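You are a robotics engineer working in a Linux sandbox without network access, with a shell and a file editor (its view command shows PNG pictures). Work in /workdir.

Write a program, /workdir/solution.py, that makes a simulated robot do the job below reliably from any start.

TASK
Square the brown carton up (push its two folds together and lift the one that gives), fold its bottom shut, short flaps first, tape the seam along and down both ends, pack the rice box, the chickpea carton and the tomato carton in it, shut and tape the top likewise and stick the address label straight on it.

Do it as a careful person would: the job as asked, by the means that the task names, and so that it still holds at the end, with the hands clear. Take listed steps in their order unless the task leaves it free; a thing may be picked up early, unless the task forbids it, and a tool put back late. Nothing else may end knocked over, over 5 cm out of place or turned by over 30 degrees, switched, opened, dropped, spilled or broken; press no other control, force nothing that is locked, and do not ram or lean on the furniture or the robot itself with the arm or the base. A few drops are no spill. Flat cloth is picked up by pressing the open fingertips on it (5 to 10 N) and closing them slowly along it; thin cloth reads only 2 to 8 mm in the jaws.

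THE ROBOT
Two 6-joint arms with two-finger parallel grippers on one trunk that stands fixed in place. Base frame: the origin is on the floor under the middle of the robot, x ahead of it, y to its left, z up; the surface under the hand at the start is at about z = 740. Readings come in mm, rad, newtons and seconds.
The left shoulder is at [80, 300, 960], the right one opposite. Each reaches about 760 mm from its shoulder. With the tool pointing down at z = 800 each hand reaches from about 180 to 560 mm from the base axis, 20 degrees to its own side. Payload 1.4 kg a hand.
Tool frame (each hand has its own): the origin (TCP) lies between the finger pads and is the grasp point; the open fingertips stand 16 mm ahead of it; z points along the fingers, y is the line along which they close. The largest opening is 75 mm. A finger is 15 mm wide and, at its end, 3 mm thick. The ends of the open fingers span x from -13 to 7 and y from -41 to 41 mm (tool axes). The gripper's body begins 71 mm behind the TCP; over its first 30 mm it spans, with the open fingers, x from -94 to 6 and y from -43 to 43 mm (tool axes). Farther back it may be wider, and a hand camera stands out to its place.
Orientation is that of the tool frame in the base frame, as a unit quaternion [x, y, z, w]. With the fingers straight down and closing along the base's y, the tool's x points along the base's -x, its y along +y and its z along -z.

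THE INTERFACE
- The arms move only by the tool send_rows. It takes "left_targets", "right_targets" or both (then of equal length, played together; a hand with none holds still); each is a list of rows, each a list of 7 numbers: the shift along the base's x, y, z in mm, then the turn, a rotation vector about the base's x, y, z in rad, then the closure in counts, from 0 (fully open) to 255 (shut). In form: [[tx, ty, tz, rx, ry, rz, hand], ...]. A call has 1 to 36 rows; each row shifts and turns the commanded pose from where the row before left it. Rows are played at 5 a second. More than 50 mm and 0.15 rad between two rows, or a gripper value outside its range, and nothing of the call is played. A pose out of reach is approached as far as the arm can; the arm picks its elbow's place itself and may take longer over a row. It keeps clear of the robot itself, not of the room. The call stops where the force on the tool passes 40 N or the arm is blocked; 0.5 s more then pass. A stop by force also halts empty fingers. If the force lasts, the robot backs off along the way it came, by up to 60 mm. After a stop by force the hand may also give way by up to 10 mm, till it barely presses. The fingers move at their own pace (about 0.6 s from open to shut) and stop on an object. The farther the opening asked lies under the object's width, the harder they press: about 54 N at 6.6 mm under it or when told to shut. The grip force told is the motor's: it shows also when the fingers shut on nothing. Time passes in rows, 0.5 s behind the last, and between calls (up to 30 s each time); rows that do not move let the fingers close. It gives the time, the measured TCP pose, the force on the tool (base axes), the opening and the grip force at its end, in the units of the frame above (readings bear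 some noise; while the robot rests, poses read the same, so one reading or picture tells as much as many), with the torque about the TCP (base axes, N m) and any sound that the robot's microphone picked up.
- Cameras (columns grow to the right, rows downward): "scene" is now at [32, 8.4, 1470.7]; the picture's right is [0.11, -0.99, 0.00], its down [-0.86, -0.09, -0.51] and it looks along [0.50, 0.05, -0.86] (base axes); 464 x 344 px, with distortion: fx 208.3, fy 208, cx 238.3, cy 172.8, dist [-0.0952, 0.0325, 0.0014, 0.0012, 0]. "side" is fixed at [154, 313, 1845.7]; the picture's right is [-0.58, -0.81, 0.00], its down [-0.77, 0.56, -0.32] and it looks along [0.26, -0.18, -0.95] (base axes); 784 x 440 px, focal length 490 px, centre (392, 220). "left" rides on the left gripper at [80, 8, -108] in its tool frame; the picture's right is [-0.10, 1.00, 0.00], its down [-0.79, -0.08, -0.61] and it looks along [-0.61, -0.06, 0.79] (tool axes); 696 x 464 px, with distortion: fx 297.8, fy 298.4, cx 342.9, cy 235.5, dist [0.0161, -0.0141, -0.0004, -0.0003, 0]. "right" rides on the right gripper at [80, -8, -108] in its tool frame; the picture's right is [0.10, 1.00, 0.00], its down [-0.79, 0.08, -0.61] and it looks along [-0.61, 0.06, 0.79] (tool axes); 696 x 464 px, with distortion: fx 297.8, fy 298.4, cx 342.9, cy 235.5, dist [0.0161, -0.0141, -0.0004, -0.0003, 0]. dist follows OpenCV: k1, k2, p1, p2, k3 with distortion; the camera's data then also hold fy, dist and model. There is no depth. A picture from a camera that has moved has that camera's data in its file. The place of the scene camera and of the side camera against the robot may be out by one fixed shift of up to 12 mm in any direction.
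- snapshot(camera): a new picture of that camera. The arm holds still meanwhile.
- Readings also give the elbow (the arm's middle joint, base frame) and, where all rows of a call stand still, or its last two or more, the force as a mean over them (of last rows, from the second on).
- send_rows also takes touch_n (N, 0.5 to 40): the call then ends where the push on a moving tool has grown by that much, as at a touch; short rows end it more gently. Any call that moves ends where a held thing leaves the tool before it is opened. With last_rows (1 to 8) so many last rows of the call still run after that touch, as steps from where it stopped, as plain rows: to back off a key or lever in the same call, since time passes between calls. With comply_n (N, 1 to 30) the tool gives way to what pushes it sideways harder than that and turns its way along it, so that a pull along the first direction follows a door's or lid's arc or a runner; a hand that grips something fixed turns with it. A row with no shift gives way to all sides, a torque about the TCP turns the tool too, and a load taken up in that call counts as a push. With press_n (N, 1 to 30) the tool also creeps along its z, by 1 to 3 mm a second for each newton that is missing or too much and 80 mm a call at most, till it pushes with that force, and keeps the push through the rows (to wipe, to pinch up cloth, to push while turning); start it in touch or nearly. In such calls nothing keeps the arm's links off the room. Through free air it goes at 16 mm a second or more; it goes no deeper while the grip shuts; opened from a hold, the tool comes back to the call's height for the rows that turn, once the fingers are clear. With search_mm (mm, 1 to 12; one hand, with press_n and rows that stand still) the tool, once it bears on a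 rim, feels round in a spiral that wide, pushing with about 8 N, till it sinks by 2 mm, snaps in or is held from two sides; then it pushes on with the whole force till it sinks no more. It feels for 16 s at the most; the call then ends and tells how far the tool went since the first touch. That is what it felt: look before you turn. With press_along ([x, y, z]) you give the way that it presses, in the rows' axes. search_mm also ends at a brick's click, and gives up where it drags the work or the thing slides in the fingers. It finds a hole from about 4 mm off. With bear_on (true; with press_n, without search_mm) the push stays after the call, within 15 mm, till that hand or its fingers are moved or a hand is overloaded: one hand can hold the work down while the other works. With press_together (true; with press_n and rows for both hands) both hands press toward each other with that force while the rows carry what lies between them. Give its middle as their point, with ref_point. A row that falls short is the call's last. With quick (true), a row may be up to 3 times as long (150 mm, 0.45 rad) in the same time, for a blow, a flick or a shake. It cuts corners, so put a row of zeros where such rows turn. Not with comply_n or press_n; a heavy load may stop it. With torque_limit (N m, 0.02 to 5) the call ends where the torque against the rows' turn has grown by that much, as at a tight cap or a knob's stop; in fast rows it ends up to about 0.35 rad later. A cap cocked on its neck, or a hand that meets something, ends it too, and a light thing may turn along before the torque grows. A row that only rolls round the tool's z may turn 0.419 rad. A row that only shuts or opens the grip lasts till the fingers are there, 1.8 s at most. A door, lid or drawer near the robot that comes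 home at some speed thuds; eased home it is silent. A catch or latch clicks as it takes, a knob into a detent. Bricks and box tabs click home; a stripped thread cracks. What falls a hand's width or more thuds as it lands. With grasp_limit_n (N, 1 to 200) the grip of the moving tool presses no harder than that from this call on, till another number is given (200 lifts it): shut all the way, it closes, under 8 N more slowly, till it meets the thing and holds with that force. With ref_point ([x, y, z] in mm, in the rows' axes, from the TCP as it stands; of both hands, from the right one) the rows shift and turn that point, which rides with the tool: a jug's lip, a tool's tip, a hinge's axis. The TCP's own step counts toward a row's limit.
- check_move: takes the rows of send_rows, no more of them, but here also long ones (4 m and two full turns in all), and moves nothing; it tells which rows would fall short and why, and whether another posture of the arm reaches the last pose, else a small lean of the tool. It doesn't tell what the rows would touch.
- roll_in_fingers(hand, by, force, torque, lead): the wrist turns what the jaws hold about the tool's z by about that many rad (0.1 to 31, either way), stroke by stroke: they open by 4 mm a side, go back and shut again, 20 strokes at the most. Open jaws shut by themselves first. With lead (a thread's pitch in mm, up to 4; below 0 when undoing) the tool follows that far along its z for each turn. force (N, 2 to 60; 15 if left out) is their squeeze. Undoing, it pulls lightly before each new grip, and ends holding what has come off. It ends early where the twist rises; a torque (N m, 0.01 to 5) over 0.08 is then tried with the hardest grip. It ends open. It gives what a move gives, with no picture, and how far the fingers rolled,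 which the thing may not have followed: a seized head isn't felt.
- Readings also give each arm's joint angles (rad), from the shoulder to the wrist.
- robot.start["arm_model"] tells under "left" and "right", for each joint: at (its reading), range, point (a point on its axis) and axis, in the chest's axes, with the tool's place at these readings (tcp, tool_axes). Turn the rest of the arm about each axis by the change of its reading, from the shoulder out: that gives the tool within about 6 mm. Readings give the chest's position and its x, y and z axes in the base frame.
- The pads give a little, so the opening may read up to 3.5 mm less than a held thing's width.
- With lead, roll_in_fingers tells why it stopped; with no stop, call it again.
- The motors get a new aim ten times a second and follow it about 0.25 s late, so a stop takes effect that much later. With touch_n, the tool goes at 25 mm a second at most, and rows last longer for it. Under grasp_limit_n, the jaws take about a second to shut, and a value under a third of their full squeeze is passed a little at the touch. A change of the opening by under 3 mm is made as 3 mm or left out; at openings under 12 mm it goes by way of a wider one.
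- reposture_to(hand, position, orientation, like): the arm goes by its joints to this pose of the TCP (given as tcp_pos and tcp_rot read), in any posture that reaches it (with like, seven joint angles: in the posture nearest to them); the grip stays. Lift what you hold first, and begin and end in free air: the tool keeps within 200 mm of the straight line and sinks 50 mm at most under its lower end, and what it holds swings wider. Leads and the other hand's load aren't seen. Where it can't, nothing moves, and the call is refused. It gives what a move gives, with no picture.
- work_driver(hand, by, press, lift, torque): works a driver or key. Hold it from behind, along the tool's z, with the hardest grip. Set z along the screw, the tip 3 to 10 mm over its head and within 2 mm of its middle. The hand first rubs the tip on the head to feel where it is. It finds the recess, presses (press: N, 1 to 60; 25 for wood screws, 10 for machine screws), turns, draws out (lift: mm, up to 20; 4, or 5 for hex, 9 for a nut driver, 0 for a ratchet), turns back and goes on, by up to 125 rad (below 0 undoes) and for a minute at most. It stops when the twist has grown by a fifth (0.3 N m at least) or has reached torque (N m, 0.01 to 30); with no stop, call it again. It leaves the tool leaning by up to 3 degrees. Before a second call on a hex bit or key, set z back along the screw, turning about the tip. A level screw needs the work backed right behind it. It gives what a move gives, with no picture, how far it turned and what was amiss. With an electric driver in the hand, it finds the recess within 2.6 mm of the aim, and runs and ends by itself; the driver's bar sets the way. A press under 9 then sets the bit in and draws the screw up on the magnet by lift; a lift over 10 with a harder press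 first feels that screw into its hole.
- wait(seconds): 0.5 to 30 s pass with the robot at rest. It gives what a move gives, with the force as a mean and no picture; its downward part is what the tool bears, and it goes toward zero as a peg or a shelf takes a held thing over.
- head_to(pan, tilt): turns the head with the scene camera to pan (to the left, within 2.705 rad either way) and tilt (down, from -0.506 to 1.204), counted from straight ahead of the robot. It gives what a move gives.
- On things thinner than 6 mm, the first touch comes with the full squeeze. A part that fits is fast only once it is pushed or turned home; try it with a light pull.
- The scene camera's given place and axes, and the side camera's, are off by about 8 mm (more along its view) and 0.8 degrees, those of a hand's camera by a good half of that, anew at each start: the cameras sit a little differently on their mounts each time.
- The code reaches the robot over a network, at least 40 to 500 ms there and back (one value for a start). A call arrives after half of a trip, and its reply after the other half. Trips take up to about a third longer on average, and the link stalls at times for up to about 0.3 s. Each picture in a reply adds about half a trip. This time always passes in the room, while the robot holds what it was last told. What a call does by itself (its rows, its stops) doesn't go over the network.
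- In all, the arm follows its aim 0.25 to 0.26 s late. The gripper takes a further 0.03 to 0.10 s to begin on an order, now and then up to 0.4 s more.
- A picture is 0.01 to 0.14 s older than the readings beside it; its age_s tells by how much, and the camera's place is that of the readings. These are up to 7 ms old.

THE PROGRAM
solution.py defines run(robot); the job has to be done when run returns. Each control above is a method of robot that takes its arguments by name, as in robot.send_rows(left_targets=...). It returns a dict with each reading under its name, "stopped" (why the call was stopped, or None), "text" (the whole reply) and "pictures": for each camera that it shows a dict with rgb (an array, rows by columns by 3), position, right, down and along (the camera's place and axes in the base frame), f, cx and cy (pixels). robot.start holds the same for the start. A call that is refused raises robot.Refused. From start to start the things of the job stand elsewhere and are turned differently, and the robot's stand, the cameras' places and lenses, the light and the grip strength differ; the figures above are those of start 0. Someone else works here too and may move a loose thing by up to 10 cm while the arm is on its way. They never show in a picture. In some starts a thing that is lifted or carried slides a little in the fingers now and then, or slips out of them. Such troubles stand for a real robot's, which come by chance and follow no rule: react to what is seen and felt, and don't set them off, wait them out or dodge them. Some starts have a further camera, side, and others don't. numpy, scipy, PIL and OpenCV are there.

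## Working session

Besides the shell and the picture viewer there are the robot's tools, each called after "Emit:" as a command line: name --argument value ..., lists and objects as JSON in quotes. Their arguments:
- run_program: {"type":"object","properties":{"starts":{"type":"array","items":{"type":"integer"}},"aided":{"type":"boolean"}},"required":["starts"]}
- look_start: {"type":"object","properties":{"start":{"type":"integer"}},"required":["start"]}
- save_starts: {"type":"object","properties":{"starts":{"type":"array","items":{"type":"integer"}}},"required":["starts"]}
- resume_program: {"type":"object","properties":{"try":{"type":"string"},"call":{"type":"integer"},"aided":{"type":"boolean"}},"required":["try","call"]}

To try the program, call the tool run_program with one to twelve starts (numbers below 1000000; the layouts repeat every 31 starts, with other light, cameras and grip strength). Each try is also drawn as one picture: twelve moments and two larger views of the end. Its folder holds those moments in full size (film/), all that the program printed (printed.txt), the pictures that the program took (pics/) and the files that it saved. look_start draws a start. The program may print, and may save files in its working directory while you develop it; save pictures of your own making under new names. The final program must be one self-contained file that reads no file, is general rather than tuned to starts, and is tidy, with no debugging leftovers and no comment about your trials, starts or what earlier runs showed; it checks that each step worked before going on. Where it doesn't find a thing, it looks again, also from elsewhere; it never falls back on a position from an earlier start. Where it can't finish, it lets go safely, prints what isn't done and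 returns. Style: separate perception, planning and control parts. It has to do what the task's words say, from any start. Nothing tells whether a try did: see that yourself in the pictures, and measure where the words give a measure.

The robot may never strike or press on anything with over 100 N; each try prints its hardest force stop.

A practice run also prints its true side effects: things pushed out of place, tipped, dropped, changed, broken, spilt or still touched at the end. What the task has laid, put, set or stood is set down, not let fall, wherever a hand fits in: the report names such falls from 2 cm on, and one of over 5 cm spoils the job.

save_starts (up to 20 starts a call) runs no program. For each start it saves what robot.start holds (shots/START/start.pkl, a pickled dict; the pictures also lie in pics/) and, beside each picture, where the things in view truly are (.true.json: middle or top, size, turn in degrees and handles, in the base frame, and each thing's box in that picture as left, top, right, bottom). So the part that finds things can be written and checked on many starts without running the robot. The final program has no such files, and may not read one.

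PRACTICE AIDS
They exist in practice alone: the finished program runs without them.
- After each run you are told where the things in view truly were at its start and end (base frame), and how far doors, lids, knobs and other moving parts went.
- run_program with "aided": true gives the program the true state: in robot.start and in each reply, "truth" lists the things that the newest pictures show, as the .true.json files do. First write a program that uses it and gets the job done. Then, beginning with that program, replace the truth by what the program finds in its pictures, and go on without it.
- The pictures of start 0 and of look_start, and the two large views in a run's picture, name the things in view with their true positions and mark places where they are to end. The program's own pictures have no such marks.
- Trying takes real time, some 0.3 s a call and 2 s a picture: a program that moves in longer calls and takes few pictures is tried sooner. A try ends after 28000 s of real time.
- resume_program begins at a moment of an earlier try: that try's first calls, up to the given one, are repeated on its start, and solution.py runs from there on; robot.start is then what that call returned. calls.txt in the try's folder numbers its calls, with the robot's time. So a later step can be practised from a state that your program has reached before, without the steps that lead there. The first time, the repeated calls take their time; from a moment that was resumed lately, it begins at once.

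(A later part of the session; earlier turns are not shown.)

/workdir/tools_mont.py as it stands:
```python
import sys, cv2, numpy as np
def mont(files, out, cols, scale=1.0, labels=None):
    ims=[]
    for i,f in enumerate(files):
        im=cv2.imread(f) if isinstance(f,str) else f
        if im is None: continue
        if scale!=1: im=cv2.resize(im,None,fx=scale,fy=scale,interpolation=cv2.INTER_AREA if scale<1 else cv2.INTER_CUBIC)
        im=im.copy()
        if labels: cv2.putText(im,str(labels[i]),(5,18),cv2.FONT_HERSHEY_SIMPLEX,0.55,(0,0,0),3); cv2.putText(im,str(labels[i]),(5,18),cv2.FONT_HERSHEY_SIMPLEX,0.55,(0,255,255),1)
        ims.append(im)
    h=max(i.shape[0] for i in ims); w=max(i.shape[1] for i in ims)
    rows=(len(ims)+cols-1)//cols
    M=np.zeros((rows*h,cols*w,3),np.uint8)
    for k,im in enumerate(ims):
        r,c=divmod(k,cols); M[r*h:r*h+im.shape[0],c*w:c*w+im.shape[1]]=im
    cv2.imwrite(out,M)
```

Emit:
run_program --starts '[93,95,98,100,102,106,109,111]' --aided true

```text
start 93: the program ran to its end; ended at 138 s after 79 calls; force stops 0; side effects: none; picture: runs/056_start93/film.png
truly, at the start (base frame, mm): brown carton middle [349.0, 141.0, 742.0], turned -77.0 degrees; rice box middle [352.0, 550.0, 760.0], turned -122.0 degrees; brown carton inside top [306.0, 131.0, 828.0], turned -77.0 degrees; chickpea carton middle [375.0, 377.0, 761.0], turned -141.0 degrees; tomato carton middle [418.0, -387.0, 759.0], turned 99.0 degrees; address label middle [545.0, 368.0, 815.0], turned -123.0 degrees; brown carton back bottom flap middle [295.0, -46.0, 752.0], turned to 0.0 degrees (shut 90.0, open 0.0); brown carton front bottom flap middle [258.0, 120.0, 742.0], turned to 0.0 degrees (shut 90.0, open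 0.0); brown carton back wall middle [386.0, -25.0, 752.0], turned to 178.0 degrees (shut 90.0, open 0.0); brown carton left bottom flap middle [254.0, 155.0, 749.0], turned to 0.0 degrees (shut 90.0, open 0.0); brown carton left wall middle [342.0, 175.0, 749.0], turned to 2.0 degrees (shut 90.0, open 0.0); brown carton back top flap middle [478.0, -5.0, 752.0], turned to 0.0 degrees (shut 90.0, open 0.0); brown carton left top flap middle [429.0, 194.0, 749.0], turned to 0.0 degrees (shut 90.0, open 0.0); brown carton front top flap middle [441.0, 161.0, 742.0], turned to 0.0 degrees (shut 90.0, open 0.0); label feeder middle [566.0, 353.0, 777.0], turned -123.0 degrees; red tape gun middle [491.0, -219.0, 769.0], turned 7.0 degrees
truly, at the end (base frame, mm): brown carton middle [372.0, 26.0, 742.0], turned -86.0 degrees; rice box middle [352.0, 550.0, 760.0], turned -122.0 degrees; brown carton inside top [328.0, 23.0, 828.0], turned -86.0 degrees; chickpea carton middle [375.0, 377.0, 761.0], turned -141.0 degrees; tomato carton middle [321.0, -419.0, 759.0], turned 107.0 degrees; address label middle [545.0, 368.0, 815.0], turned -123.0 degrees; brown carton back wall middle [383.0, -144.0, 752.0], turned to 178.0 degrees (shut 90.0, open 0.0); brown carton back top flap middle [477.0, -138.0, 752.0], turned to 0.0 degrees (shut 90.0, open 0.0); brown carton back bottom flap middle [290.0, -150.0, 752.0], turned to 0.0 degrees (shut 90.0, open 0.0); brown carton front top flap middle [466.0, 32.0, 742.0], turned to 0.1 degrees (shut 90.0, open 0.0); brown carton front bottom flap middle [279.0, 20.0, 742.0], turned to 0.1 degrees (shut 90.0, open 0.0); brown carton left wall middle [370.0, 61.0, 749.0], turned to 2.0 degrees (shut 90.0, open 0.0); brown carton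 left top flap middle [460.0, 66.0, 749.0], turned to 0.0 degrees (shut 90.0, open 0.0); brown carton left bottom flap middle [280.0, 55.0, 749.0], turned to 0.0 degrees (shut 90.0, open 0.0); label feeder middle [566.0, 353.0, 777.0], turned -123.0 degrees
truly, parts that move: brown carton back bottom flap turns from 90 (shut) to 0 (open) degrees: 0 at the start, 0 to 0 on the way, 0 at the end; brown carton front bottom flap turns from 90 (shut) to 0 (open) degrees: 0 at the start, 0 to 0.1 on the way, 0.1 at the end; brown carton back wall turns from 90 (shut) to 0 (open) degrees: 178 at the start, 178 to 178 on the way, 178 at the end; brown carton left bottom flap turns from 90 (shut) to 0 (open) degrees: 0 at the start, 0 to 0 on the way, 0 at the end; brown carton left wall turns from 90 (shut) to 0 (open) degrees: 2 at the start, 2 to 2 on the way, 2 at the end; brown carton back top flap turns from 90 (shut) to 0 (open) degrees: 0 at the start, 0 to 0 on the way, 0 at the end; brown carton left top flap turns from 90 (shut) to 0 (open) degrees: 0 at the start, 0 to 0 on the way, 0 at the end; brown carton front top flap turns from 90 (shut) to 0 (open) degrees: 0 at the start, 0 to 0.1 on the way, 0.1 at the end

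start 95: the program ran to its end; ended at 320 s after 152 calls; force stops 0; side effects: none; picture: runs/056_start95/film.png
truly, at the start (base frame, mm): brown carton middle [475.0, 154.0, 742.0], turned -92.0 degrees; rice box middle [379.0, 538.0, 760.0], turned -77.0 degrees; brown carton inside top [431.0, 155.0, 828.0], turned -92.0 degrees; chickpea carton middle [364.0, 338.0, 761.0], turned -162.0 degrees; tomato carton middle [433.0, -401.0, 759.0], turned -43.0 degrees; address label middle [528.0, 469.0, 815.0], turned -87.0 degrees; brown carton back bottom flap middle [374.0, -12.0, 752.0], turned to 0.0 degrees (shut 90.0, open 0.0); brown carton left bottom flap middle [387.0, 192.0, 749.0], turned to 0.0 degrees (shut 90.0, open 0.0); brown carton back wall middle [468.0, -16.0, 752.0], turned to 178.0 degrees (shut 90.0, open 0.0); brown carton front bottom flap middle [381.0, 158.0, 742.0], turned to 0.0 degrees (shut 90.0, open 0.0); brown carton left wall middle [477.0, 189.0, 749.0], turned to 2.0 degrees (shut 90.0, open 0.0); label feeder middle [554.0, 471.0, 777.0], turned -87.0 degrees; red tape gun middle [466.0, -206.0, 769.0], turned 2.0 degrees; brown carton back top flap middle [562.0, -20.0, 752.0], turned to 0.0 degrees (shut 90.0, open 0.0); brown carton left top flap middle [567.0, 185.0, 749.0], turned to 0.0 degrees (shut 90.0, open 0.0); brown carton front top flap middle [569.0, 150.0, 742.0], turned to 0.0 degrees (shut 90.0, open 0.0)
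truly, at the end (base frame, mm): brown carton middle [382.0, -87.0, 876.0], turned -75.0 degrees; rice box middle [379.0, 538.0, 760.0], turned -77.0 degrees; brown carton inside top [465.0, -64.0, 921.0], turned -75.0 degrees; chickpea carton middle [364.0, 338.0, 761.0], turned -162.0 degrees; tomato carton middle [382.0, -418.0, 759.0], turned -45.0 degrees; address label middle [528.0, 469.0, 815.0], turned -87.0 degrees; label feeder middle [554.0, 471.0, 777.0], turned -87.0 degrees
truly, parts that move: brown carton back bottom flap turns from 90 (shut) to 0 (open) degrees: 0 at the start, 0 to 31.2 on the way, 31.1 at the end; brown carton left bottom flap turns from 90 (shut) to 0 (open) degrees: 0 at the start, 0 to 172 on the way, 93.1 at the end; brown carton back wall turns from 90 (shut) to 0 (open) degrees: 178 at the start, 45 to 178 on the way, 92.3 at the end; brown carton front bottom flap turns from 90 (shut) to 0 (open) degrees: 0 at the start, -2.9 to 0.1 on the way, -0.3 at the end; brown carton left wall turns from 90 (shut) to 0 (open) degrees: 2 at the start, 2 to 135 on the way, 87.7 at the end; brown carton back top flap turns from 90 (shut) to 0 (open) degrees: 0 at the start, 0 to 1.6 on the way, 1.2 at the end; brown carton left top flap turns from 90 (shut) to 0 (open) degrees: 0 at the start, 0 to 0 on the way, 0 at the end; brown carton front top flap turns from 90 (shut) to 0 (open) degrees: 0 at the start, -0.8 to 0.4 on the way, -0.3 at the end

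start 98: the program ran to its end; ended at 304 s after 136 calls; force stops 0; side effects: kit gun is still touched; kit carton back bottom is still touched; picture: runs/056_start98/film.png
truly, at the start (base frame, mm): brown carton middle [442.0, -9.0, 742.0], turned -84.0 degrees; rice box middle [426.0, 395.0, 760.0], turned -98.0 degrees; brown carton inside top [397.0, -14.0, 828.0], turned -84.0 degrees; chickpea carton middle [429.0, 188.0, 761.0], turned -163.0 degrees; tomato carton middle [405.0, -550.0, 759.0], turned 141.0 degrees; address label middle [659.0, 227.0, 815.0], turned -99.0 degrees; brown carton front bottom flap middle [348.0, -19.0, 742.0], turned to 0.0 degrees (shut 90.0, open 0.0); brown carton left bottom flap middle [348.0, 16.0, 749.0], turned to 0.0 degrees (shut 90.0, open 0.0); brown carton back bottom flap middle [367.0, -188.0, 752.0], turned to 0.0 degrees (shut 90.0, open 0.0); brown carton left wall middle [438.0, 26.0, 749.0], turned to 2.0 degrees (shut 90.0, open 0.0); brown carton back wall middle [460.0, -178.0, 752.0], turned to 178.0 degrees (shut 90.0, open 0.0); brown carton front top flap middle [535.0, 2.0, 742.0], turned to 0.0 degrees (shut 90.0, open 0.0); brown carton left top flap middle [527.0, 36.0, 749.0], turned to 0.0 degrees (shut 90.0, open 0.0); brown carton back top flap middle [553.0, -167.0, 752.0], turned to 0.0 degrees (shut 90.0, open 0.0); red tape gun middle [504.0, -390.0, 769.0], turned 12.0 degrees; label feeder middle [684.0, 223.0, 777.0], turned -99.0 degrees
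truly, at the end (base frame, mm): brown carton middle [343.0, -123.0, 876.0], turned -75.0 degrees; rice box middle [426.0, 395.0, 760.0], turned -98.0 degrees; brown carton inside top [427.0, -101.0, 921.0], turned -75.0 degrees; chickpea carton middle [318.0, 297.0, 761.0], turned -90.0 degrees; tomato carton middle [405.0, -550.0, 759.0], turned 141.0 degrees; address label middle [659.0, 227.0, 815.0], turned -99.0 degrees; red tape gun middle [362.0, 171.0, 961.0], turned -76.0 degrees; brown carton back bottom flap middle [493.0, -90.0, 965.0], turned to 28.3 degrees (shut 90.0, open 0.0); brown carton back wall middle [512.0, -85.0, 876.0], turned to 92.3 degrees (shut 90.0, open 0.0); brown carton left bottom flap middle [406.0, -28.0, 916.0], turned to 99.7 degrees (shut 90.0, open 0.0); brown carton left wall middle [396.0, 14.0, 876.0], turned to 87.7 degrees (shut 90.0, open 0.0); brown carton back top flap middle [513.0, -84.0, 783.0], turned to -1.1 degrees (shut 90.0, open 0.0); brown carton right bottom flap middle [450.0, -180.0, 916.0], turned to 99.8 degrees (shut 90.0, open 0.0); brown carton front bottom flap middle [344.0, -123.0, 970.0], turned to 0.9 degrees (shut 90.0, open 0.0); brown carton right wall middle [460.0, -222.0, 876.0], turned to 87.7 degrees (shut 90.0, open 0.0); brown carton left top flap middle [396.0, 13.0, 787.0], turned to 1.2 degrees (shut 90.0, open 0.0)
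truly, parts that move: brown carton front bottom flap turns from 90 (shut) to 0 (open) degrees: 0 at the start, 0 to 6.2 on the way, 0.9 at the end; brown carton left bottom flap turns from 90 (shut) to 0 (open) degrees: 0 at the start, 0 to 172 on the way, 99.7 at the end; brown carton back bottom flap turns from 90 (shut) to 0 (open) degrees: 0 at the start, 0 to 30.6 on the way, 28.3 at the end; brown carton left wall turns from 90 (shut) to 0 (open) degrees: 2 at the start, 2 to 133.1 on the way, 87.7 at the end; brown carton back wall turns from 90 (shut) to 0 (open) degrees: 178 at the start, 46.9 to 178 on the way, 92.3 at the end; brown carton front top flap turns from 90 (shut) to 0 (open) degrees: 0 at the start, -1.4 to 2.1 on the way, 1.3 at the end; brown carton left top flap turns from 90 (shut) to 0 (open) degrees: 0 at the start, 0 to 2.5 on the way, 1.2 at the end; brown carton back top flap turns from 90 (shut) to 0 (open) degrees: 0 at the start, -1.8 to 2.1 on the way, -1.1 at the end

start 100: the program ran to its end; ended at 320 s after 147 calls; force stops 0; side effects: kit gun is still touched; picture: runs/056_start100/film.png
truly, at the start (base frame, mm): brown carton middle [425.0, 41.0, 742.0], turned -62.0 degrees; rice box middle [390.0, 379.0, 760.0], turned 98.0 degrees; brown carton inside top [386.0, 20.0, 828.0], turned -62.0 degrees; chickpea carton middle [382.0, 233.0, 761.0], turned 11.0 degrees; tomato carton middle [361.0, -480.0, 759.0], turned -93.0 degrees; address label middle [583.0, 266.0, 815.0], turned -81.0 degrees; brown carton front bottom flap middle [342.0, -2.0, 742.0], turned to 0.0 degrees (shut 90.0, open 0.0); brown carton back bottom flap middle [421.0, -153.0, 752.0], turned to 0.0 degrees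 (shut 90.0, open 0.0); brown carton left bottom flap middle [329.0, 30.0, 749.0], turned to 0.0 degrees (shut 90.0, open 0.0); brown carton back wall middle [504.0, -109.0, 752.0], turned to 178.0 degrees (shut 90.0, open 0.0); brown carton left wall middle [409.0, 72.0, 749.0], turned to 2.0 degrees (shut 90.0, open 0.0); brown carton left top flap middle [488.0, 114.0, 749.0], turned to 0.0 degrees (shut 90.0, open 0.0); brown carton front top flap middle [508.0, 85.0, 742.0], turned to 0.0 degrees (shut 90.0, open 0.0); brown carton back top flap middle [587.0, -66.0, 752.0], turned to 0.0 degrees (shut 90.0, open 0.0); red tape gun middle [543.0, -302.0, 769.0], turned -1.0 degrees; label feeder middle [609.0, 270.0, 777.0], turned -81.0 degrees
truly, at the end (base frame, mm): brown carton middle [350.0, -98.0, 887.0], turned -69.0 degrees; rice box middle [390.0, 379.0, 760.0], turned 98.0 degrees; brown carton inside top [430.0, -63.0, 931.0], turned -69.0 degrees; chickpea carton middle [518.0, 397.0, 761.0], turned -2.0 degrees; tomato carton middle [361.0, -480.0, 759.0], turned -93.0 degrees; address label middle [583.0, 266.0, 815.0], turned -81.0 degrees; red tape gun middle [363.0, 177.0, 965.0], turned -65.0 degrees; brown carton back bottom flap middle [495.0, -40.0, 977.0], turned to 25.1 degrees (shut 90.0, open 0.0); brown carton back wall middle [515.0, -42.0, 887.0], turned to 92.3 degrees (shut 90.0, open 0.0); brown carton left wall middle [389.0, 43.0, 875.0], turned to 87.7 degrees (shut 90.0, open 0.0); brown carton left bottom flap middle [401.0, 7.0, 914.0], turned to 106.6 degrees (shut 90.0, open 0.0); brown carton right bottom flap middle [461.0, -138.0, 939.0], turned to 93.8 degrees (shut 90.0, open 0.0); brown carton back top flap middle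 [517.0, -50.0, 794.0], turned to 0.5 degrees (shut 90.0, open 0.0); brown carton left top flap middle [392.0, 34.0, 786.0], turned to 1.1 degrees (shut 90.0, open 0.0); brown carton right wall middle [476.0, -183.0, 899.0], turned to 87.7 degrees (shut 90.0, open 0.0); brown carton front bottom flap middle [347.0, -90.0, 981.0], turned to -0.6 degrees (shut 90.0, open 0.0)
truly, parts that move: brown carton front bottom flap turns from 90 (shut) to 0 (open) degrees: 0 at the start, -2.5 to 0.7 on the way, -0.6 at the end; brown carton back bottom flap turns from 90 (shut) to 0 (open) degrees: 0 at the start, -1.1 to 31.1 on the way, 25.1 at the end; brown carton left bottom flap turns from 90 (shut) to 0 (open) degrees: 0 at the start, 0 to 172 on the way, 106.6 at the end; brown carton back wall turns from 90 (shut) to 0 (open) degrees: 178 at the start, 45 to 178 on the way, 92.3 at the end; brown carton left wall turns from 90 (shut) to 0 (open) degrees: 2 at the start, 2 to 135 on the way, 87.7 at the end; brown carton left top flap turns from 90 (shut) to 0 (open) degrees: 0 at the start, 0 to 5.2 on the way, 1.1 at the end; brown carton front top flap turns from 90 (shut) to 0 (open) degrees: 0 at the start, -0.9 to 0.7 on the way, 0.4 at the end; brown carton back top flap turns from 90 (shut) to 0 (open) degrees: 0 at the start, -2.3 to 1 on the way, 0.5 at the end

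start 102: the program ran to its end; ended at 11 s after 7 calls; force stops 0; side effects: none; picture: runs/056_start102/film.png
truly, at the start (base frame, mm): brown carton middle [501.0, 55.0, 742.0], turned -85.0 degrees; rice box middle [412.0, 443.0, 760.0], turned -109.0 degrees; brown carton inside top [456.0, 51.0, 828.0], turned -85.0 degrees; chickpea carton middle [510.0, 291.0, 761.0], turned -141.0 degrees; tomato carton middle [519.0, -503.0, 759.0], turned -177.0 degrees; address label middle [689.0, 317.0, 815.0], turned -101.0 degrees; brown carton back bottom flap middle [423.0, -123.0, 752.0], turned to 0.0 degrees (shut 90.0, open 0.0); brown carton front bottom flap middle [407.0, 46.0, 742.0], turned to 0.0 degrees (shut 90.0, open 0.0); brown carton right bottom flap middle [430.0, -158.0, 745.0], turned to -0.0 degrees (shut 90.0, open 0.0); brown carton left bottom flap middle [408.0, 82.0, 749.0], turned to 0.0 degrees (shut 90.0, open 0.0); brown carton back wall middle [516.0, -115.0, 752.0], turned to 178.0 degrees (shut 90.0, open 0.0); brown carton left wall middle [498.0, 90.0, 749.0], turned to 2.0 degrees (shut 90.0, open 0.0); brown carton back top flap middle [609.0, -106.0, 752.0], turned to 0.0 degrees (shut 90.0, open 0.0); brown carton front top flap middle [594.0, 63.0, 742.0], turned to 0.0 degrees (shut 90.0, open 0.0); brown carton left top flap middle [587.0, 98.0, 749.0], turned to 0.0 degrees (shut 90.0, open 0.0)
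truly, at the end (base frame, mm): brown carton middle [501.0, 55.0, 742.0], turned -85.0 degrees; rice box middle [412.0, 443.0, 760.0], turned -109.0 degrees; brown carton inside top [456.0, 51.0, 828.0], turned -85.0 degrees; chickpea carton middle [510.0, 291.0, 761.0], turned -141.0 degrees; tomato carton middle [519.0, -503.0, 759.0], turned -177.0 degrees; address label middle [689.0, 317.0, 815.0], turned -101.0 degrees
truly, parts that move: brown carton back bottom flap turns from 90 (shut) to 0 (open) degrees: 0 at the start, 0 to 0 on the way, 0 at the end; brown carton front bottom flap turns from 90 (shut) to 0 (open) degrees: 0 at the start, 0 to 0 on the way, 0 at the end; brown carton right bottom flap turns from 90 (shut) to 0 (open) degrees: -0 at the start, -0 to -0 on the way, -0 at the end; brown carton left bottom flap turns from 90 (shut) to 0 (open) degrees: 0 at the start, 0 to 0 on the way, 0 at the end; brown carton back wall turns from 90 (shut) to 0 (open) degrees: 178 at the start, 178 to 178 on the way, 178 at the end; brown carton left wall turns from 90 (shut) to 0 (open) degrees: 2 at the start, 2 to 2 on the way, 2 at the end; brown carton back top flap turns from 90 (shut) to 0 (open) degrees: 0 at the start, 0 to 0 on the way, 0 at the end; brown carton front top flap turns from 90 (shut) to 0 (open) degrees: 0 at the start, 0 to 0 on the way, 0 at the end

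start 106: the program ran to its end; ended at 11 s after 8 calls; force stops 0; side effects: none; picture: runs/056_start106/film.png
truly, at the start (base frame, mm): brown carton middle [517.0, 27.0, 742.0], turned -90.0 degrees; rice box middle [477.0, 326.0, 760.0], turned -51.0 degrees; brown carton inside top [472.0, 27.0, 828.0], turned -90.0 degrees; chickpea carton middle [527.0, 207.0, 761.0], turned 175.0 degrees; tomato carton middle [520.0, -559.0, 759.0], turned 117.0 degrees; address label middle [734.0, 218.0, 815.0], turned -55.0 degrees; brown carton back bottom flap middle [422.0, -143.0, 752.0], turned to 0.0 degrees (shut 90.0, open 0.0); brown carton front bottom flap middle [423.0, 27.0, 742.0], turned to 0.0 degrees (shut 90.0, open 0.0); brown carton left bottom flap middle [427.0, 62.0, 749.0], turned to 0.0 degrees (shut 90.0, open 0.0); brown carton back wall middle [516.0, -143.0, 752.0], turned to 178.0 degrees (shut 90.0, open 0.0); brown carton left wall middle [517.0, 62.0, 749.0], turned to 2.0 degrees (shut 90.0, open 0.0); brown carton back top flap middle [610.0, -144.0, 752.0], turned to 0.0 degrees (shut 90.0, open 0.0)
truly, at the end (base frame, mm): brown carton middle [517.0, 27.0, 742.0], turned -90.0 degrees; rice box middle [477.0, 326.0, 760.0], turned -51.0 degrees; brown carton inside top [472.0, 27.0, 828.0], turned -90.0 degrees; chickpea carton middle [527.0, 207.0, 761.0], turned 175.0 degrees; tomato carton middle [520.0, -559.0, 759.0], turned 117.0 degrees; address label middle [734.0, 218.0, 815.0], turned -55.0 degrees; brown carton right bottom flap middle [426.0, -178.0, 745.0], turned to -0.0 degrees (shut 90.0, open 0.0)
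truly, parts that move: brown carton back bottom flap turns from 90 (shut) to 0 (open) degrees: 0 at the start, 0 to 0 on the way, 0 at the end; brown carton front bottom flap turns from 90 (shut) to 0 (open) degrees: 0 at the start, 0 to 0 on the way, 0 at the end; brown carton left bottom flap turns from 90 (shut) to 0 (open) degrees: 0 at the start, 0 to 0 on the way, 0 at the end; brown carton back wall turns from 90 (shut) to 0 (open) degrees: 178 at the start, 178 to 178 on the way, 178 at the end; brown carton left wall turns from 90 (shut) to 0 (open) degrees: 2 at the start, 2 to 2 on the way, 2 at the end; brown carton back top flap turns from 90 (shut) to 0 (open) degrees: 0 at the start, 0 to 0 on the way, 0 at the end; brown carton right bottom flap turns from 90 (shut) to 0 (open) degrees: -0 at the start, -0 to -0 on the way, -0 at the end

start 109: the program ran to its end; ended at 399 s after 172 calls; force stops 0; side effects: none; picture: runs/056_start109/film.png
truly, at the start (base frame, mm): brown carton middle [364.0, 56.0, 742.0], turned -79.0 degrees; rice box middle [329.0, 274.0, 760.0], turned -136.0 degrees; brown carton inside top [320.0, 47.0, 828.0], turned -79.0 degrees; chickpea carton middle [459.0, 298.0, 761.0], turned 107.0 degrees; tomato carton middle [357.0, -562.0, 759.0], turned 72.0 degrees; address label middle [577.0, 229.0, 815.0], turned -101.0 degrees; brown carton back bottom flap middle [305.0, -129.0, 752.0], turned to 0.0 degrees (shut 90.0, open 0.0); brown carton back wall middle [397.0, -111.0, 752.0], turned to 178.0 degrees (shut 90.0, open 0.0); brown carton left wall middle [357.0, 90.0, 749.0], turned to 2.0 degrees (shut 90.0, open 0.0); brown carton front bottom flap middle [272.0, 37.0, 742.0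], turned to 0.0 degrees (shut 90.0, open 0.0); brown carton left bottom flap middle [269.0, 72.0, 749.0], turned to 0.0 degrees (shut 90.0, open 0.0); brown carton back top flap middle [489.0, -92.0, 752.0], turned to 0.0 degrees (shut 90.0, open 0.0); brown carton left top flap middle [445.0, 108.0, 749.0], turned to 0.0 degrees (shut 90.0, open 0.0); brown carton front top flap middle [456.0, 74.0, 742.0], turned to 0.0 degrees (shut 90.0, open 0.0); label feeder middle [603.0, 224.0, 777.0], turned -101.0 degrees; red tape gun middle [443.0, -368.0, 769.0], turned -2.0 degrees
truly, at the end (base frame, mm): brown carton middle [273.0, 228.0, 876.0], turned -84.0 degrees; rice box middle [392.0, 386.0, 760.0], turned -177.0 degrees; brown carton inside top [359.0, 237.0, 921.0], turned -84.0 degrees; chickpea carton middle [519.0, 398.0, 761.0], turned 105.0 degrees; tomato carton middle [357.0, -562.0, 759.0], turned 72.0 degrees; address label middle [577.0, 229.0, 815.0], turned -101.0 degrees; brown carton left wall middle [347.0, 355.0, 876.0], turned to 87.7 degrees (shut 90.0, open 0.0); brown carton left bottom flap middle [350.0, 312.0, 923.0], turned to 90.7 degrees (shut 90.0, open 0.0); brown carton left top flap middle [347.0, 354.0, 787.0], turned to 1.8 degrees (shut 90.0, open 0.0); brown carton front bottom flap middle [307.0, 232.0, 953.0], turned to 53.4 degrees (shut 90.0, open 0.0); brown carton back bottom flap middle [433.0, 238.0, 968.0], turned to 17.6 degrees (shut 90.0, open 0.0); brown carton front top flap middle [272.0, 228.0, 783.0], turned to -1.2 degrees (shut 90.0, open 0.0); brown carton back wall middle [446.0, 239.0, 876.0], turned to 92.3 degrees (shut 90.0, open 0.0); brown carton right bottom flap middle [369.0, 156.0, 922.0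], turned to 91.3 degrees (shut 90.0, open 0.0); brown carton back top flap middle [445.0, 239.0, 783.0], turned to 1.4 degrees (shut 90.0, open 0.0); brown carton right wall middle [372.0, 112.0, 876.0], turned to 87.7 degrees (shut 90.0, open 0.0)
truly, parts that move: brown carton back bottom flap turns from 90 (shut) to 0 (open) degrees: 0 at the start, 0 to 38.9 on the way, 17.6 at the end; brown carton back wall turns from 90 (shut) to 0 (open) degrees: 178 at the start, 45 to 178 on the way, 92.3 at the end; brown carton left wall turns from 90 (shut) to 0 (open) degrees: 2 at the start, 2 to 135 on the way, 87.7 at the end; brown carton front bottom flap turns from 90 (shut) to 0 (open) degrees: 0 at the start, 0 to 90.3 on the way, 53.4 at the end; brown carton left bottom flap turns from 90 (shut) to 0 (open) degrees: 0 at the start, 0 to 169.7 on the way, 90.7 at the end; brown carton back top flap turns from 90 (shut) to 0 (open) degrees: 0 at the start, -8.6 to 5 on the way, 1.4 at the end; brown carton left top flap turns from 90 (shut) to 0 (open) degrees: 0 at the start, 0 to 13.5 on the way, 1.8 at the end; brown carton front top flap turns from 90 (shut) to 0 (open) degrees: 0 at the start, -1.5 to 0.7 on the way, -1.2 at the end

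start 111: the program ran to its end; ended at 905 s after 382 calls; force stops 4, the hardest at 45 N; side effects: kit label is still touched; picture: runs/056_start111/film.png
truly, at the start (base frame, mm): brown carton middle [407.0, -79.0, 742.0], turned -65.0 degrees; rice box middle [382.0, 315.0, 760.0], turned 99.0 degrees; brown carton inside top [366.0, -98.0, 828.0], turned -65.0 degrees; chickpea carton middle [462.0, 138.0, 761.0], turned 8.0 degrees; tomato carton middle [414.0, -560.0, 759.0], turned 146.0 degrees; address label middle [504.0, 272.0, 815.0], turned -89.0 degrees; brown carton left wall middle [392.0, -47.0, 749.0], turned to 2.0 degrees (shut 90.0, open 0.0); brown carton left bottom flap middle [310.0, -85.0, 749.0], turned to 0.0 degrees (shut 90.0, open 0.0); brown carton left top flap middle [473.0, -9.0, 749.0], turned to 0.0 degrees (shut 90.0, open 0.0); label feeder middle [530.0, 273.0, 777.0], turned -89.0 degrees; brown carton front bottom flap middle [322.0, -119.0, 742.0], turned to 0.0 degrees (shut 90.0, open 0.0); brown carton front top flap middle [492.0, -39.0, 742.0], turned to 0.0 degrees (shut 90.0, open 0.0); brown carton right bottom flap middle [413.0, -303.0, 745.0], turned to -0.0 degrees (shut 90.0, open 0.0); brown carton back bottom flap middle [394.0, -272.0, 752.0], turned to 0.0 degrees (shut 90.0, open 0.0); red tape gun middle [503.0, -429.0, 769.0], turned 1.0 degrees; brown carton back wall middle [479.0, -232.0, 752.0], turned to 178.0 degrees (shut 90.0, open 0.0)
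truly, at the end (base frame, mm): brown carton middle [527.0, 109.0, 792.0], turned -97.0 degrees; rice box middle [490.0, 84.0, 767.0], turned -99.0 degrees; chickpea carton middle [404.0, 102.0, 767.0], turned -98.0 degrees; tomato carton middle [446.0, 95.0, 807.0], turned -100.0 degrees; address label middle [236.0, 523.0, 935.0], turned -131.0 degrees; red tape gun middle [500.0, -432.0, 769.0], turned 1.0 degrees; brown carton left wall middle [455.0, 244.0, 792.0], turned to 92.1 degrees (shut 90.0, open 0.0); brown carton left top flap middle [449.0, 201.0, 839.0], turned to 90.2 degrees (shut 90.0, open 0.0); brown carton back top flap middle [355.0, 136.0, 886.0], turned to -1.3 degrees (shut 90.0, open 0.0); label feeder middle [546.0, 305.0, 777.0], turned -102.0 degrees; brown carton back wall middle [356.0, 136.0, 792.0], turned to 87.9 degrees (shut 90.0, open 0.0)
truly, parts that move: brown carton left wall turns from 90 (shut) to 0 (open) degrees: 2 at the start, 2 to 135 on the way, 92.1 at the end; brown carton left bottom flap turns from 90 (shut) to 0 (open) degrees: 0 at the start, 0 to 166.9 on the way, 89.7 at the end; brown carton left top flap turns from 90 (shut) to 0 (open) degrees: 0 at the start, -76.7 to 169 on the way, 90.2 at the end; brown carton front bottom flap turns from 90 (shut) to 0 (open) degrees: 0 at the start, 0 to 90.3 on the way, 90 at the end; brown carton front top flap turns from 90 (shut) to 0 (open) degrees: 0 at the start, -1.7 to 1.2 on the way, 0.3 at the end; brown carton right bottom flap turns from 90 (shut) to 0 (open) degrees: -0 at the start, -0.1 to 163.5 on the way, 89.7 at the end; brown carton back bottom flap turns from 90 (shut) to 0 (open) degrees: 0 at the start, 0 to 90 on the way, 90 at the end;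 brown carton back wall turns from 90 (shut) to 0 (open) degrees: 178 at the start, 45 to 178 on the way, 87.9 at the end
```

```bash
cd /workdir; cat > ov.sh <<'E'
#!/bin/bash
# overview of a run's log: ov.sh 056_start95 [from-step [to-step]]
d=$(ls -d /workdir/runs/$1* | head -1)
awk -v a=${2:-0} -v b=${3:-99} '/^=== MARK/{k=$5} k>=a&&k<=b' $d/log.txt | grep -v -E "picture|^ *[0-9]+ t *[0-9]|roller|^  File|^    [a-z~^]*[ ~^]*$" | sed -E 's/ +/ /g; s/=== MARK/\n#/; s/(bbf|fbf|lbf|rbf|btf|ftf|ltf|rtf)=-?[0-2] ?//g; s/bw=[0-9]+ ?//; s/ carton tip/C/; s/ tilt 0//; s/ plan / /' | tr '\n' '|' | sed 's/||#/\n#/g' | cut -c1-${4:-700}; echo
E
chmod +x ov.sh; for s in 93 95 102; do echo "--- $s"; ./ov.sh 056_start$s; done
```

```text
--- 93
|# 0 step 0 find the things t 0| edge 235.0
# 8 step 1 make room t 8| Workplace 0.56| workplace [380. 0. 90.]| Moving 1.0| tomato carton off [0. 0. 0.] 0| tomato carton off [0. 0. 0.] 0|!!! Dropped('the right hand lost what it held')| tomato carton off [-3. -1. 0.] 6| Workplace 0.56| workplace [380. 0. 90.]| Moving 1.0| tomato carton off [0. 0. 0.] 0| tomato carton off [0. 0. 0.] 0| tomato carton off [1. 1. 0.] 2| Moving 1.0| tape gun off [0. 0. 0.] 0| tape gun off [0. 0. 0.] 0| tape gun off [5. 1. 0.] 3
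# 45 step 2 square the carton t 78|C 0 [349.2 140.8] 102.2 off [-0.1 0.1] -0.5 miss 5 lw=2| Dragging 0.97|C 0 [349.2 140.6] 102.6 off [-0. -0.2] 0.5 miss 5 lw=2 rw=2| level {'left': np.float64(-3.1262709122156593), 'right': np.float64(2.3737290877843407)}|C 0 [376.5 17.1] 91.2 off [-3.5 17.1] 1.2 miss 5 lw=2 rw=2|C 0 [376.5 17.1] 91.2 off [0. 0.] 0.0 miss 5 lw=2 rw=2| Squaring 1.0|C 0 [376.4 17.2] 91.2 off [-0.1 0. ] -0.0 miss 5 lw=2 rw=2| drift {'left': array([-0.6, 27.1, 1.1]), 'right': array([ 0.4, 23. , 2.3])} 4.586291501015239 span 414.06770887380185| span 405.1| span 380.3| span 367.1| span 351.8| span 372.3| span 291.5|C 0 [377.9 -59.1] 93.5 off [ 1.4 -76.2] 2.3 miss 163 lw=2 rw=2|!!!

--- 95
|# 0 step 0 find the things t 0| edge 284.0
# 8 step 1 make room t 8| Workplace 0.64| workplace [472. 0. 90.]| Moving 1.0| tomato carton off [0. 0. 0.] 0| tomato carton off [0. 0. 0.] 0| tomato carton off [2. 2. 0.] 0| Moving 1.0| tape gun off [0. 0. 0.] 0| tape gun off [0. 0. 0.] 0| tape gun off [6. 5. 0.] -1
# 36 step 2 square the carton t 65|C 0 [475.1 153.9] 87.2 off [-0.1 0.1] -0.3 miss 5 | Dragging 0.97|C 0 [475.3 153.8] 87.6 off [ 0.1 -0.1] 0.3 miss 5 lw=2 rw=2| level {'left': np.float64(-2.426270912215614), 'right': np.float64(2.4737290877843634)}|C 0 [470.7 28.7] 89.0 off [-1.3 28.7] -1.0 miss 5 lw=2 rw=2|C 0 [470.7 28.7] 89.0 off [0. 0.] 0.0 miss 5 lw=2 rw=2| Dragging 0.97|C 0 [470.7 28.7] 89.0 off [0. 0.] 0.0 miss 5 lw=2 rw=2| level {'left': np.float64(-2.6262709122156593), 'right': np.float64(1.5737290877843861)}|C 0 [470.4 13.5] 89.4 off [-1.6 13.5] -0.6 miss 5 lw=2 rw=2|C 0 [470.4 13.5] 89.4 off [0. 0.] 0.0 miss 5 lw=2 rw=2| Squaring 1.0|C 0 [470.4 13.5] 89.4 off [0. 0.] 0.0 miss 5 l
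# 81 step 3 stand it bottom up t 147| Standing 0.6|C 0 [470.8 -2.3] 90.2 off [0. 0.] 0.0 miss 27 lw=71 rw=71|C 90 [476.5 -1. ] 89.7 off [ 4.5 -1. ] -0.3 miss 1 lw=89 rw=89
# 88 step 4 fold the short bottom flaps t 169| Creasing 1.0|C 90 [476.5 -1. ] 89.7 off [0. 0.] 0.0 miss 1 lw=89 rw=89|C 90 [477.1 -1. ] 89.5 off [0.6 0. ] -0.2 miss 1 lbf=93 lw=88 rbf=93 rw=88
# 96 step 5 fold the long bottom flaps t 199| Folding 0.73|C 90 [477.1 -1. ] 89.5 off [0. 0.] 0.0 miss 1 lbf=93 lw=88 rbf=93 rw=88|C 90 [556.1 -25.8] 80.0 off [ 79. -24.9] -9.4 miss 2 bbf=31 lbf=93 lw=87 rbf=93 rw=87
# 102 step 6 tape the bottom t 216| Carrying 0.99|C 90 [561.9 -30.6] 83.0 off [ 5.9 -4.8] 3.0 miss 2 bbf=31 lbf=93 lw=87 rbf=93 rw=87| Carrying 0.99|C 90 [561.9 -30.6] 83.0 off [0. 0.] 0.0 miss 2 bbf=31 lbf=93 lw=87 rbf=93 rw=87|C 90 [466.4 -67.5] 104.3 off [-3.6 2.5] 1.3 miss 2 bbf=31 lbf=93 lw=87 rbf=93 rw=87| tape gun off [0. 0. 0.] 0| Taking 0.86| tape gun off [0. 0. 0.] 0| tape gun off [0. 0. 0.] 0| NOT SEEN carton| Taping 0.59|!!! Dropped('the right hand lost what it held')| NOT SEEN tape gun| NOT SEEN tape gun| Taking 0.86| tape gun off [188. 174. 0.] 103| NOT SEEN tape gun| Taking 0.86| tape gun off [188. 174. 0.] 103| NOT SEEN tape gun| Taking 0.86| tape gun off [188. 174. 0.] 103| 

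--- 102
|# 0 step 0 find the things t 0|!!! steps(Job(robot),tries=1 if DRY else 3)| mark(J, k, name); J.persist(step, tries)| return step()| self.eyes.survey()| for n in list(ITEMS) + [GUN, FEEDER]: room.poses[n] = s.pose(T, n)| t = T[TNAME.get(n, n)]; R = turn(EZ, t['yaw'])|KeyError: 'red tape gun'||
```

```bash
cd /workdir && python3 - <<'E'
from tools_mont import *
import glob
fs=[]
for s in (102,106): fs+=sorted(glob.glob('runs/056_start%d/p*_scene.jpg'%s))[:3]
mont(fs,'v/a.png',3,1.0,[f[5:-4] for f in fs])
E
grep -B4 "Dropped" runs/056_start93/log.txt | cut -c1-260;  grep -B4 -m1 "Dropped" runs/056_start95/log.txt | cut -c1-260; grep -c Dropped runs/056*/log.txt
```

```text
   tomato carton off [0. 0. 0.] 0 tilt 0
 13 t 21.8 | r [418 -387 770] e[-0.8 -0.3 1.5] r[0 0 0] F[0 0 1] o75.0 
 14 t 24.8 | r [418 -387 770] e[-0.6 -0.4 1. ] r[0 0 0] F[0 1 -1] o55.2 
 15 t 26.1 | r [418 -386 841] e[0. 0. 0.] r[0 0 0] F[1 0 -1] o46.8 stopped in row 3 (right hand): the held thing left the tool; the commanded pose is now the measured one
!!! Dropped('the right hand lost what it held')
123 picture scene
   NOT SEEN carton
    plan Taping 0.59
124 t263.7 | r [572 -429 944] e[0. 0. 0.] r[0 0 0] F[1 -2 -1] o0.0 stopped in row 24 (right hand): the held thing left the tool; the commanded pose is now the measured one
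!!! Dropped('the right hand lost what it held')
runs/056_start100/log.txt:0
runs/056_start102/log.txt:0
runs/056_start106/log.txt:0
runs/056_start109/log.txt:1
runs/056_start111/log.txt:0
runs/056_start93/log.txt:1
runs/056_start95/log.txt:1
runs/056_start98/log.txt:0
```

View /workdir/v/a.png

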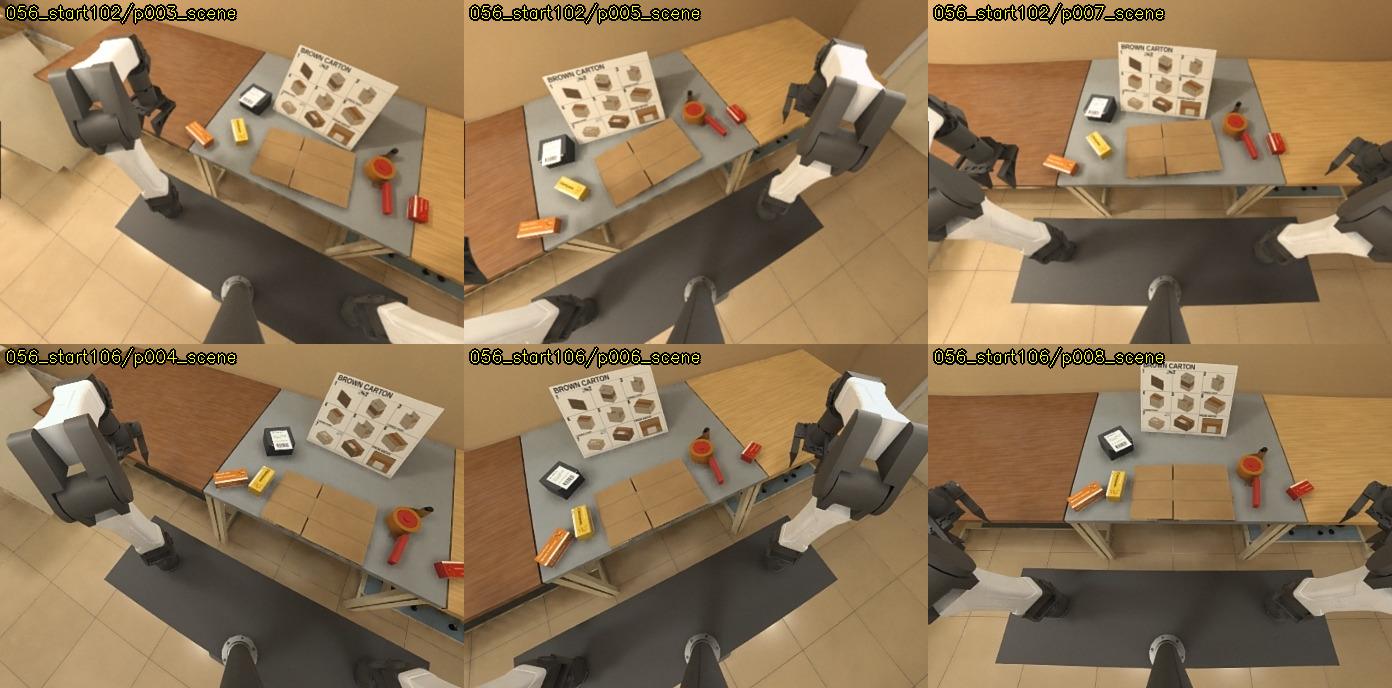

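```bash
cd /workdir && ./ov.sh 056_start109 2 99 900; ./ov.sh 056_start111 2 99 900
```

```text
|# 36 step 2 square the carton t 61| NOT SEEN carton| Dragging 0.97|C 0 [363.6 55.7] 101.5 off [-0. -0.] 0.0 miss 5 lw=2 rw=2| level {'left': np.float64(-2.926270912215614), 'right': np.float64(1.4737290877843634)}|C 0 [412.1 12.5] 89.5 off [-7.9 12.5] -0.5 miss 5 lw=2 rw=2|C 0 [412.1 12.5] 89.5 off [0. 0.] 0.0 miss 5 lw=2 rw=2| Squaring 1.0|C 0 [412.1 12.5] 89.5 off [0. 0.] 0.0 miss 5 lw=2 rw=2| drift {'left': array([-0.3, 27.4, 5.8]), 'right': array([ 1.6, 20.5, 0.8])} 3.086291501015239 span 416.88071583098787| span 412.4| span 410.1| span 405.4| span 399.0| span 382.4| span 291.5|C 0 [404.4 -9.2] 84.1 off [ -7.7 -21.7] -5.4 miss 23 lw=75 rw=75
# 70 step 3 stand it bottom up t 121| Standing 0.41|C 0 [404. -13.6] 85.2 off [-0.4 -4.5] 1.1 miss 26 lw=75 rw=75|C 90 [426. -0.9] 90.3 off [ 6. -0.9] 0.3 miss 1 lw=89 rw=89
# 77 step 4 fold the short bottom flaps t 142| Creasing 1.0|C 90 [425.8 -0.4] 90.2 off [-0.1 0.5] -0.1 miss 1 lw=89 rw=89|C 90 [425.5 0.3] 89.7 off [-0.3 0.6] -0.5 miss 1 lbf=91 lw=88 rbf=92 rw=88
# 85 step 5 fold the long bottom flaps t 170| Folding 0.81|C 90 [425.6 -0. ] 89.6 off [ 0. -0.3] -0.1 miss 1 lbf=91 lw=88 rbf=92 rw=88|C 90 [501.1 -30. ] 76.6 off [ 75.5 -30. ] -13.0 miss 2 bbf=32 fbf=6 lbf=90 lw=87 rbf=92 rw=87
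# 91 step 6 tape the bottom t 186| Carrying 0.98|C 90 [503.1 -27. ] 75.3 off [2. 3.] -1.3 miss 2 bbf=32 fbf=9 lbf=90 lw=87 rbf=92 rw=87|C 90 [465.9 -65.7] 104.0 off [-4.1 4.3] 1.0 miss 2 bbf=32 fbf=9 lbf=90 lw=87 rbf=92 rw=87| tape gun off [0. 0. 0.] 0| Taking 1.0| tape gun off [0. 0. 0.] 0| tape gun off [0. 0. 0.] 0|C 90 [466.7 -65.2] 104.1 off [0.8 0.4] 0.1 miss 1 rbf=92 rw=87| Taping 0.58| ROLLER left [-153.6 21.4 25.1] true [-157.1 18.1 21.4] off [ -4. -15.6 16.9]| ROLLER scene [ 30.3 -10.7 3.7] true [-157. 5.8 -8.9] off [ 5. -15.6 -13.3]| ROLLER scene [ 75.4 -11. 4. ] true [-176.1 39.4 -4.7] off [ 5. -15.6 -13.3]|!!! Dropped('the right hand lost what it held')| NOT SEEN tape gun| NOT SEEN tape gun| Taking 1.0| tape gun off [ 118. -122. 0.] 10| NOT SEEN tape gun| Taking 1.0| tape gun off [ 118. -122. 0.] 10| NOT SEEN tape gun| Taking 1.0| tape gun off [ 118. -122. 0.] 10| NOT SEEN ta

|# 50 step 2 square the carton t 93|C 0 [405.4 -78.9] 115.6 off [-1.2 -0.3] 0.3 miss 5 rw=2| Dragging 0.97|C 0 [406.7 -78.6] 115.3 off [1.2 0.2] -0.3 miss 5 lw=2 rw=2| level {'left': np.float64(0.37372908778434066), 'right': np.float64(0.6737290877844089)}|C 0 [384.8 12.7] 96.7 off [ 4.8 -12.3] 1.7 miss 5 lw=2 rw=2|C 0 [384.8 12.7] 96.7 off [0. 0.] 0.0 miss 5 lw=2 rw=2| Squaring 0.89|C 0 [384.8 12.7] 96.7 off [0. 0.] 0.0 miss 5 lw=2 rw=2| drift {'left': array([-3.4, 25.1, 4.7]), 'right': array([-4.3, 21.8, 4.8])} 7.586291501015239 span 413.2173334310219| span 409.0| span 406.6| span 402.9| span 397.3| span 379.7| span 294.0|C 0 [383.7 4.7] 94.5 off [-1.1 -8. ] -2.2 miss 25 lw=73 rw=73
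# 84 step 3 stand it bottom up t 163| Standing 0.42|C 0 [383.9 -0.2] 93.1 off [ 0.2 -4.9] -1.4 miss 29 lw=73 rw=73|C 90 [377.5 25.5] 93.2 off [-2.5 0.5] -1.8 miss 1 lw=91 rw=91
# 91 step 4 fold the short bottom flaps t 187| Creasing 1.0|C 90 [377.5 24.8] 93.3 off [ 0.1 -0.7] 0.1 miss 1 lw=91 rw=91|C 90 [377.8 28. ] 92.6 off [0.3 3.2] -0.7 miss 1 lbf=90 lw=88 rbf=88 rw=88
# 99 step 5 fold the long bottom flaps t 217| Folding 0.83|C 90 [377.8 28. ] 92.6 off [0. 0.] 0.0 miss 1 lbf=90 lw=88 rbf=88 rw=88|C 90 [397.4 22.4] 88.4 off [19.6 -5.6] -4.2 miss 1 bbf=41 fbf=42 lbf=90 lw=89 rbf=88 rw=89
# 105 step 6 tape the bottom t 234| Carrying 1.0|C 90 [397.4 22.6] 88.4 off [0. 0.2] 0.0 miss 1 bbf=41 fbf=42 lbf=90 lw=89 rbf=88 rw=89|C 90 [465.4 -70. ] 104.2 off [-4.6 -0. ] 1.2 miss 2 bbf=40 fbf=42 lbf=90 lw=87 rbf=88 rw=87| tape gun off [0. 0. 0.] 0| Taking 0.84| tape gun off [0. 0. 0.] 0| tape gun off [0. 0. 0.] 0|C 90 [465.5 -68.2] 104.5 off [0.1 1.8] 0.4 miss 1 rbf=88 | Taping 0.59| ROLLER left [-146.6 9.5 23.8] true [-149.5 6.2 23.3] off [-4. -7. -8.8]| ROLLER scene [ 19.9 -11.1 20.6] true [ 28.6 -20.1 12.3] off [ 3.6 -7. -10.9]| ROLLER scene [ 66.1 -16.2 22.4] true [ 73.8 -26.7 12. ] off [ 3.6 -7. -10.9]|C 90 [468.9 -73.3] 104.3 off [ 3.5 -5.1] -0.2 miss 0 rw=87| tape gun off [ -2. -11. 0.] -1
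# 166 step 7 turn the carton over t 396| Turning 0.62| Carrying 1.0|C 90 [468.3 -74.5] 104.4 off [-0.7 -1.2] 0.0 miss 2 bbf=89 fbf=90 lbf=90 lw=87 rw=87|C 90 [450.6 1. ] 90.3 off [-4.4 1. ] 0.3 miss 2 bbf=89 fbf=90 lbf=90 lw=87 rbf=90 rw=87| Carrying 0.96|C 90 [450.6 1.6] 90.3 off [0.1 0.6] 0.1 miss 3 bbf=89 fbf=90 lbf=90 lw=87 rbf=90 rw=87|C 180 [503.6 -1.7] 88.8 off [ 3.6 -1.7] -1.2 miss 4 bbf=89 fbf=90 lbf=90 lw=87 rw=87| Carrying 0.62|C 180 [503.7 -1.8] 89.2 off [ 0. -0.1] 0.3 miss 4 fbf=90 lbf=90 lw=87 rw=87|C 270 [446.3 0.8] 87.8 off [-3.7 0.8] -2.2 miss 3 fbf=90 lbf=90 lw=87 rbf=90 rw=87
# 187 step 8 spread the short top flaps t 457| Spreading 1.0|C 270 [446.3 -0.2] 87.9 off [ 0. -1.] 0.1 miss 2 bbf=89 lbf=90 lw=87 rbf=90 rw=87
# 194 step 9 pack the rice box t 480| rice box off [0. 0. 0.] 0| Packing 0.87| rice box off [0. 0. 0.] 0| rice box off [0. 0. 0.] 0|C 270 [447.1 2.5] 87.9 off [0.8 2.7] -0.0 miss 2 bbf=89 fbf=90 lbf=89 ltf=-38 lw=87| rests 9.972788275673679| packed rice box [-31.8 46.1 -76.5] -93.0 3
# 211 step 10 pack the chickpea carton t 514| chickpea carton off [0. 0. 0.] 0| Packing 0.89| chickpea carton off [0. 0. 0.] 0| chickpea carton off [0. 0. 0.] 0|C 270 [448. 3.1] 87.7 off [0.9 0.6] -0.2 miss 2 bbf=89 fbf=90 lbf=89 ltf=-38 lw=87| rests 4.024048146103382| packed chickpea carton [-28.8 -42.9 -75.5] -91.0 3
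# 228 step 11 pack the tomato carton t 551| tomato carton off [0. 0. 0.] 0| Packing 0.96| tomato carton off [0. 0. 0.] 0| tomato carton off [0. 0. 0.] 0|C 270 [448.1 3.3] 87.1 off [0.1 0.2] -0.7 miss 2 ltf=-38 rtf=-34 rw=87| rests 2.1000000000000227| packed tomato carton [-31.3 -0.5 -36.5] -94.0 4
# 245 step 12 shut the top t 584| Creasing 0.91|C 270 [447.9 2.5] 87.6 off [-0.2 -0.8] 0.5 miss 2 lbf=89 ltf=-38 lw=87 rbf=89 rtf=-34 rw=87| Folding 0.74|C 270 [512.9 -9. ] 76.8 off [ 65. -11.5] -10.8 miss 2 bbf=90 fbf=90 ltf=92 lw=87 rbf=89 rtf=57 rw=87
# 260 step 13 tape the top t 629| Carrying 0.16|C 270 [514. -9.] 76.0 off [ 1.1 -0. ] -0.8 miss 2 bbf=90 fbf=90 lbf=89 ltf=92 lw=87 rbf=89 rtf=57 rw=87|C 270 [484.5 -69.7] 100.3 off [4.5 0.3] 0.3 miss 2 bbf=90 fbf=90 lbf=89 ltf=92 lw=87 rbf=89 rtf=57 rw=87| tape gun off [0. 0. 0.] 0| Taking 0.69| tape gun off [0. 0. 0.] 0| tape gun off [0. 0. 0.] 0|C 270 [483.8 -70.1] 100.4 off [-0.6 -0.4] 0.1 miss 2 rbf=89 rtf=57 rw=87| Taping 0.59| ROLLER left [-147.7 6.7 24. ] true [-150.1 3.4 24.8] off [-4. -4.4 -9.6]| ROLLER scene [ -6.6 -27. 31.3] true [-138.8 -27.7 -11.7] off [ 24.3 -4.4 -46. ]| ROLLER scene [ 25.5 -67.5 52.3] true [-130.9 -0.2 4.3] off [ 24.3 -4.4 -46. ]|C 270 [438.9 132.7] 86.2 off [-44.9 202.7] -14.2 miss 2 lbf=89 ltf=92 lw=92| tape gun off [-2. 0. 0.] 0
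# 321 step 14 stick the label on t 798| label feeder off [17. 39. 0.] -13| Labelling 0.87| label feeder off [0. 0. 0.] 0| label feeder off [0. 0. 0.] 0|C 270 [441.2 123.8] 82.8 off [ 2.3 -8.9] -3.4 miss 3 ltf=90 lw=92
# 367 step 15 put the tape gun back t 877| tape gun off [0. 0. 0.] 0| Moving 1.0| tape gun off [0. 0. 0.] 0| tape gun off [0. 0. 0.] 0| tape gun off [-3. -3. 0.] 0
# 382 step 16 end t 904|
```

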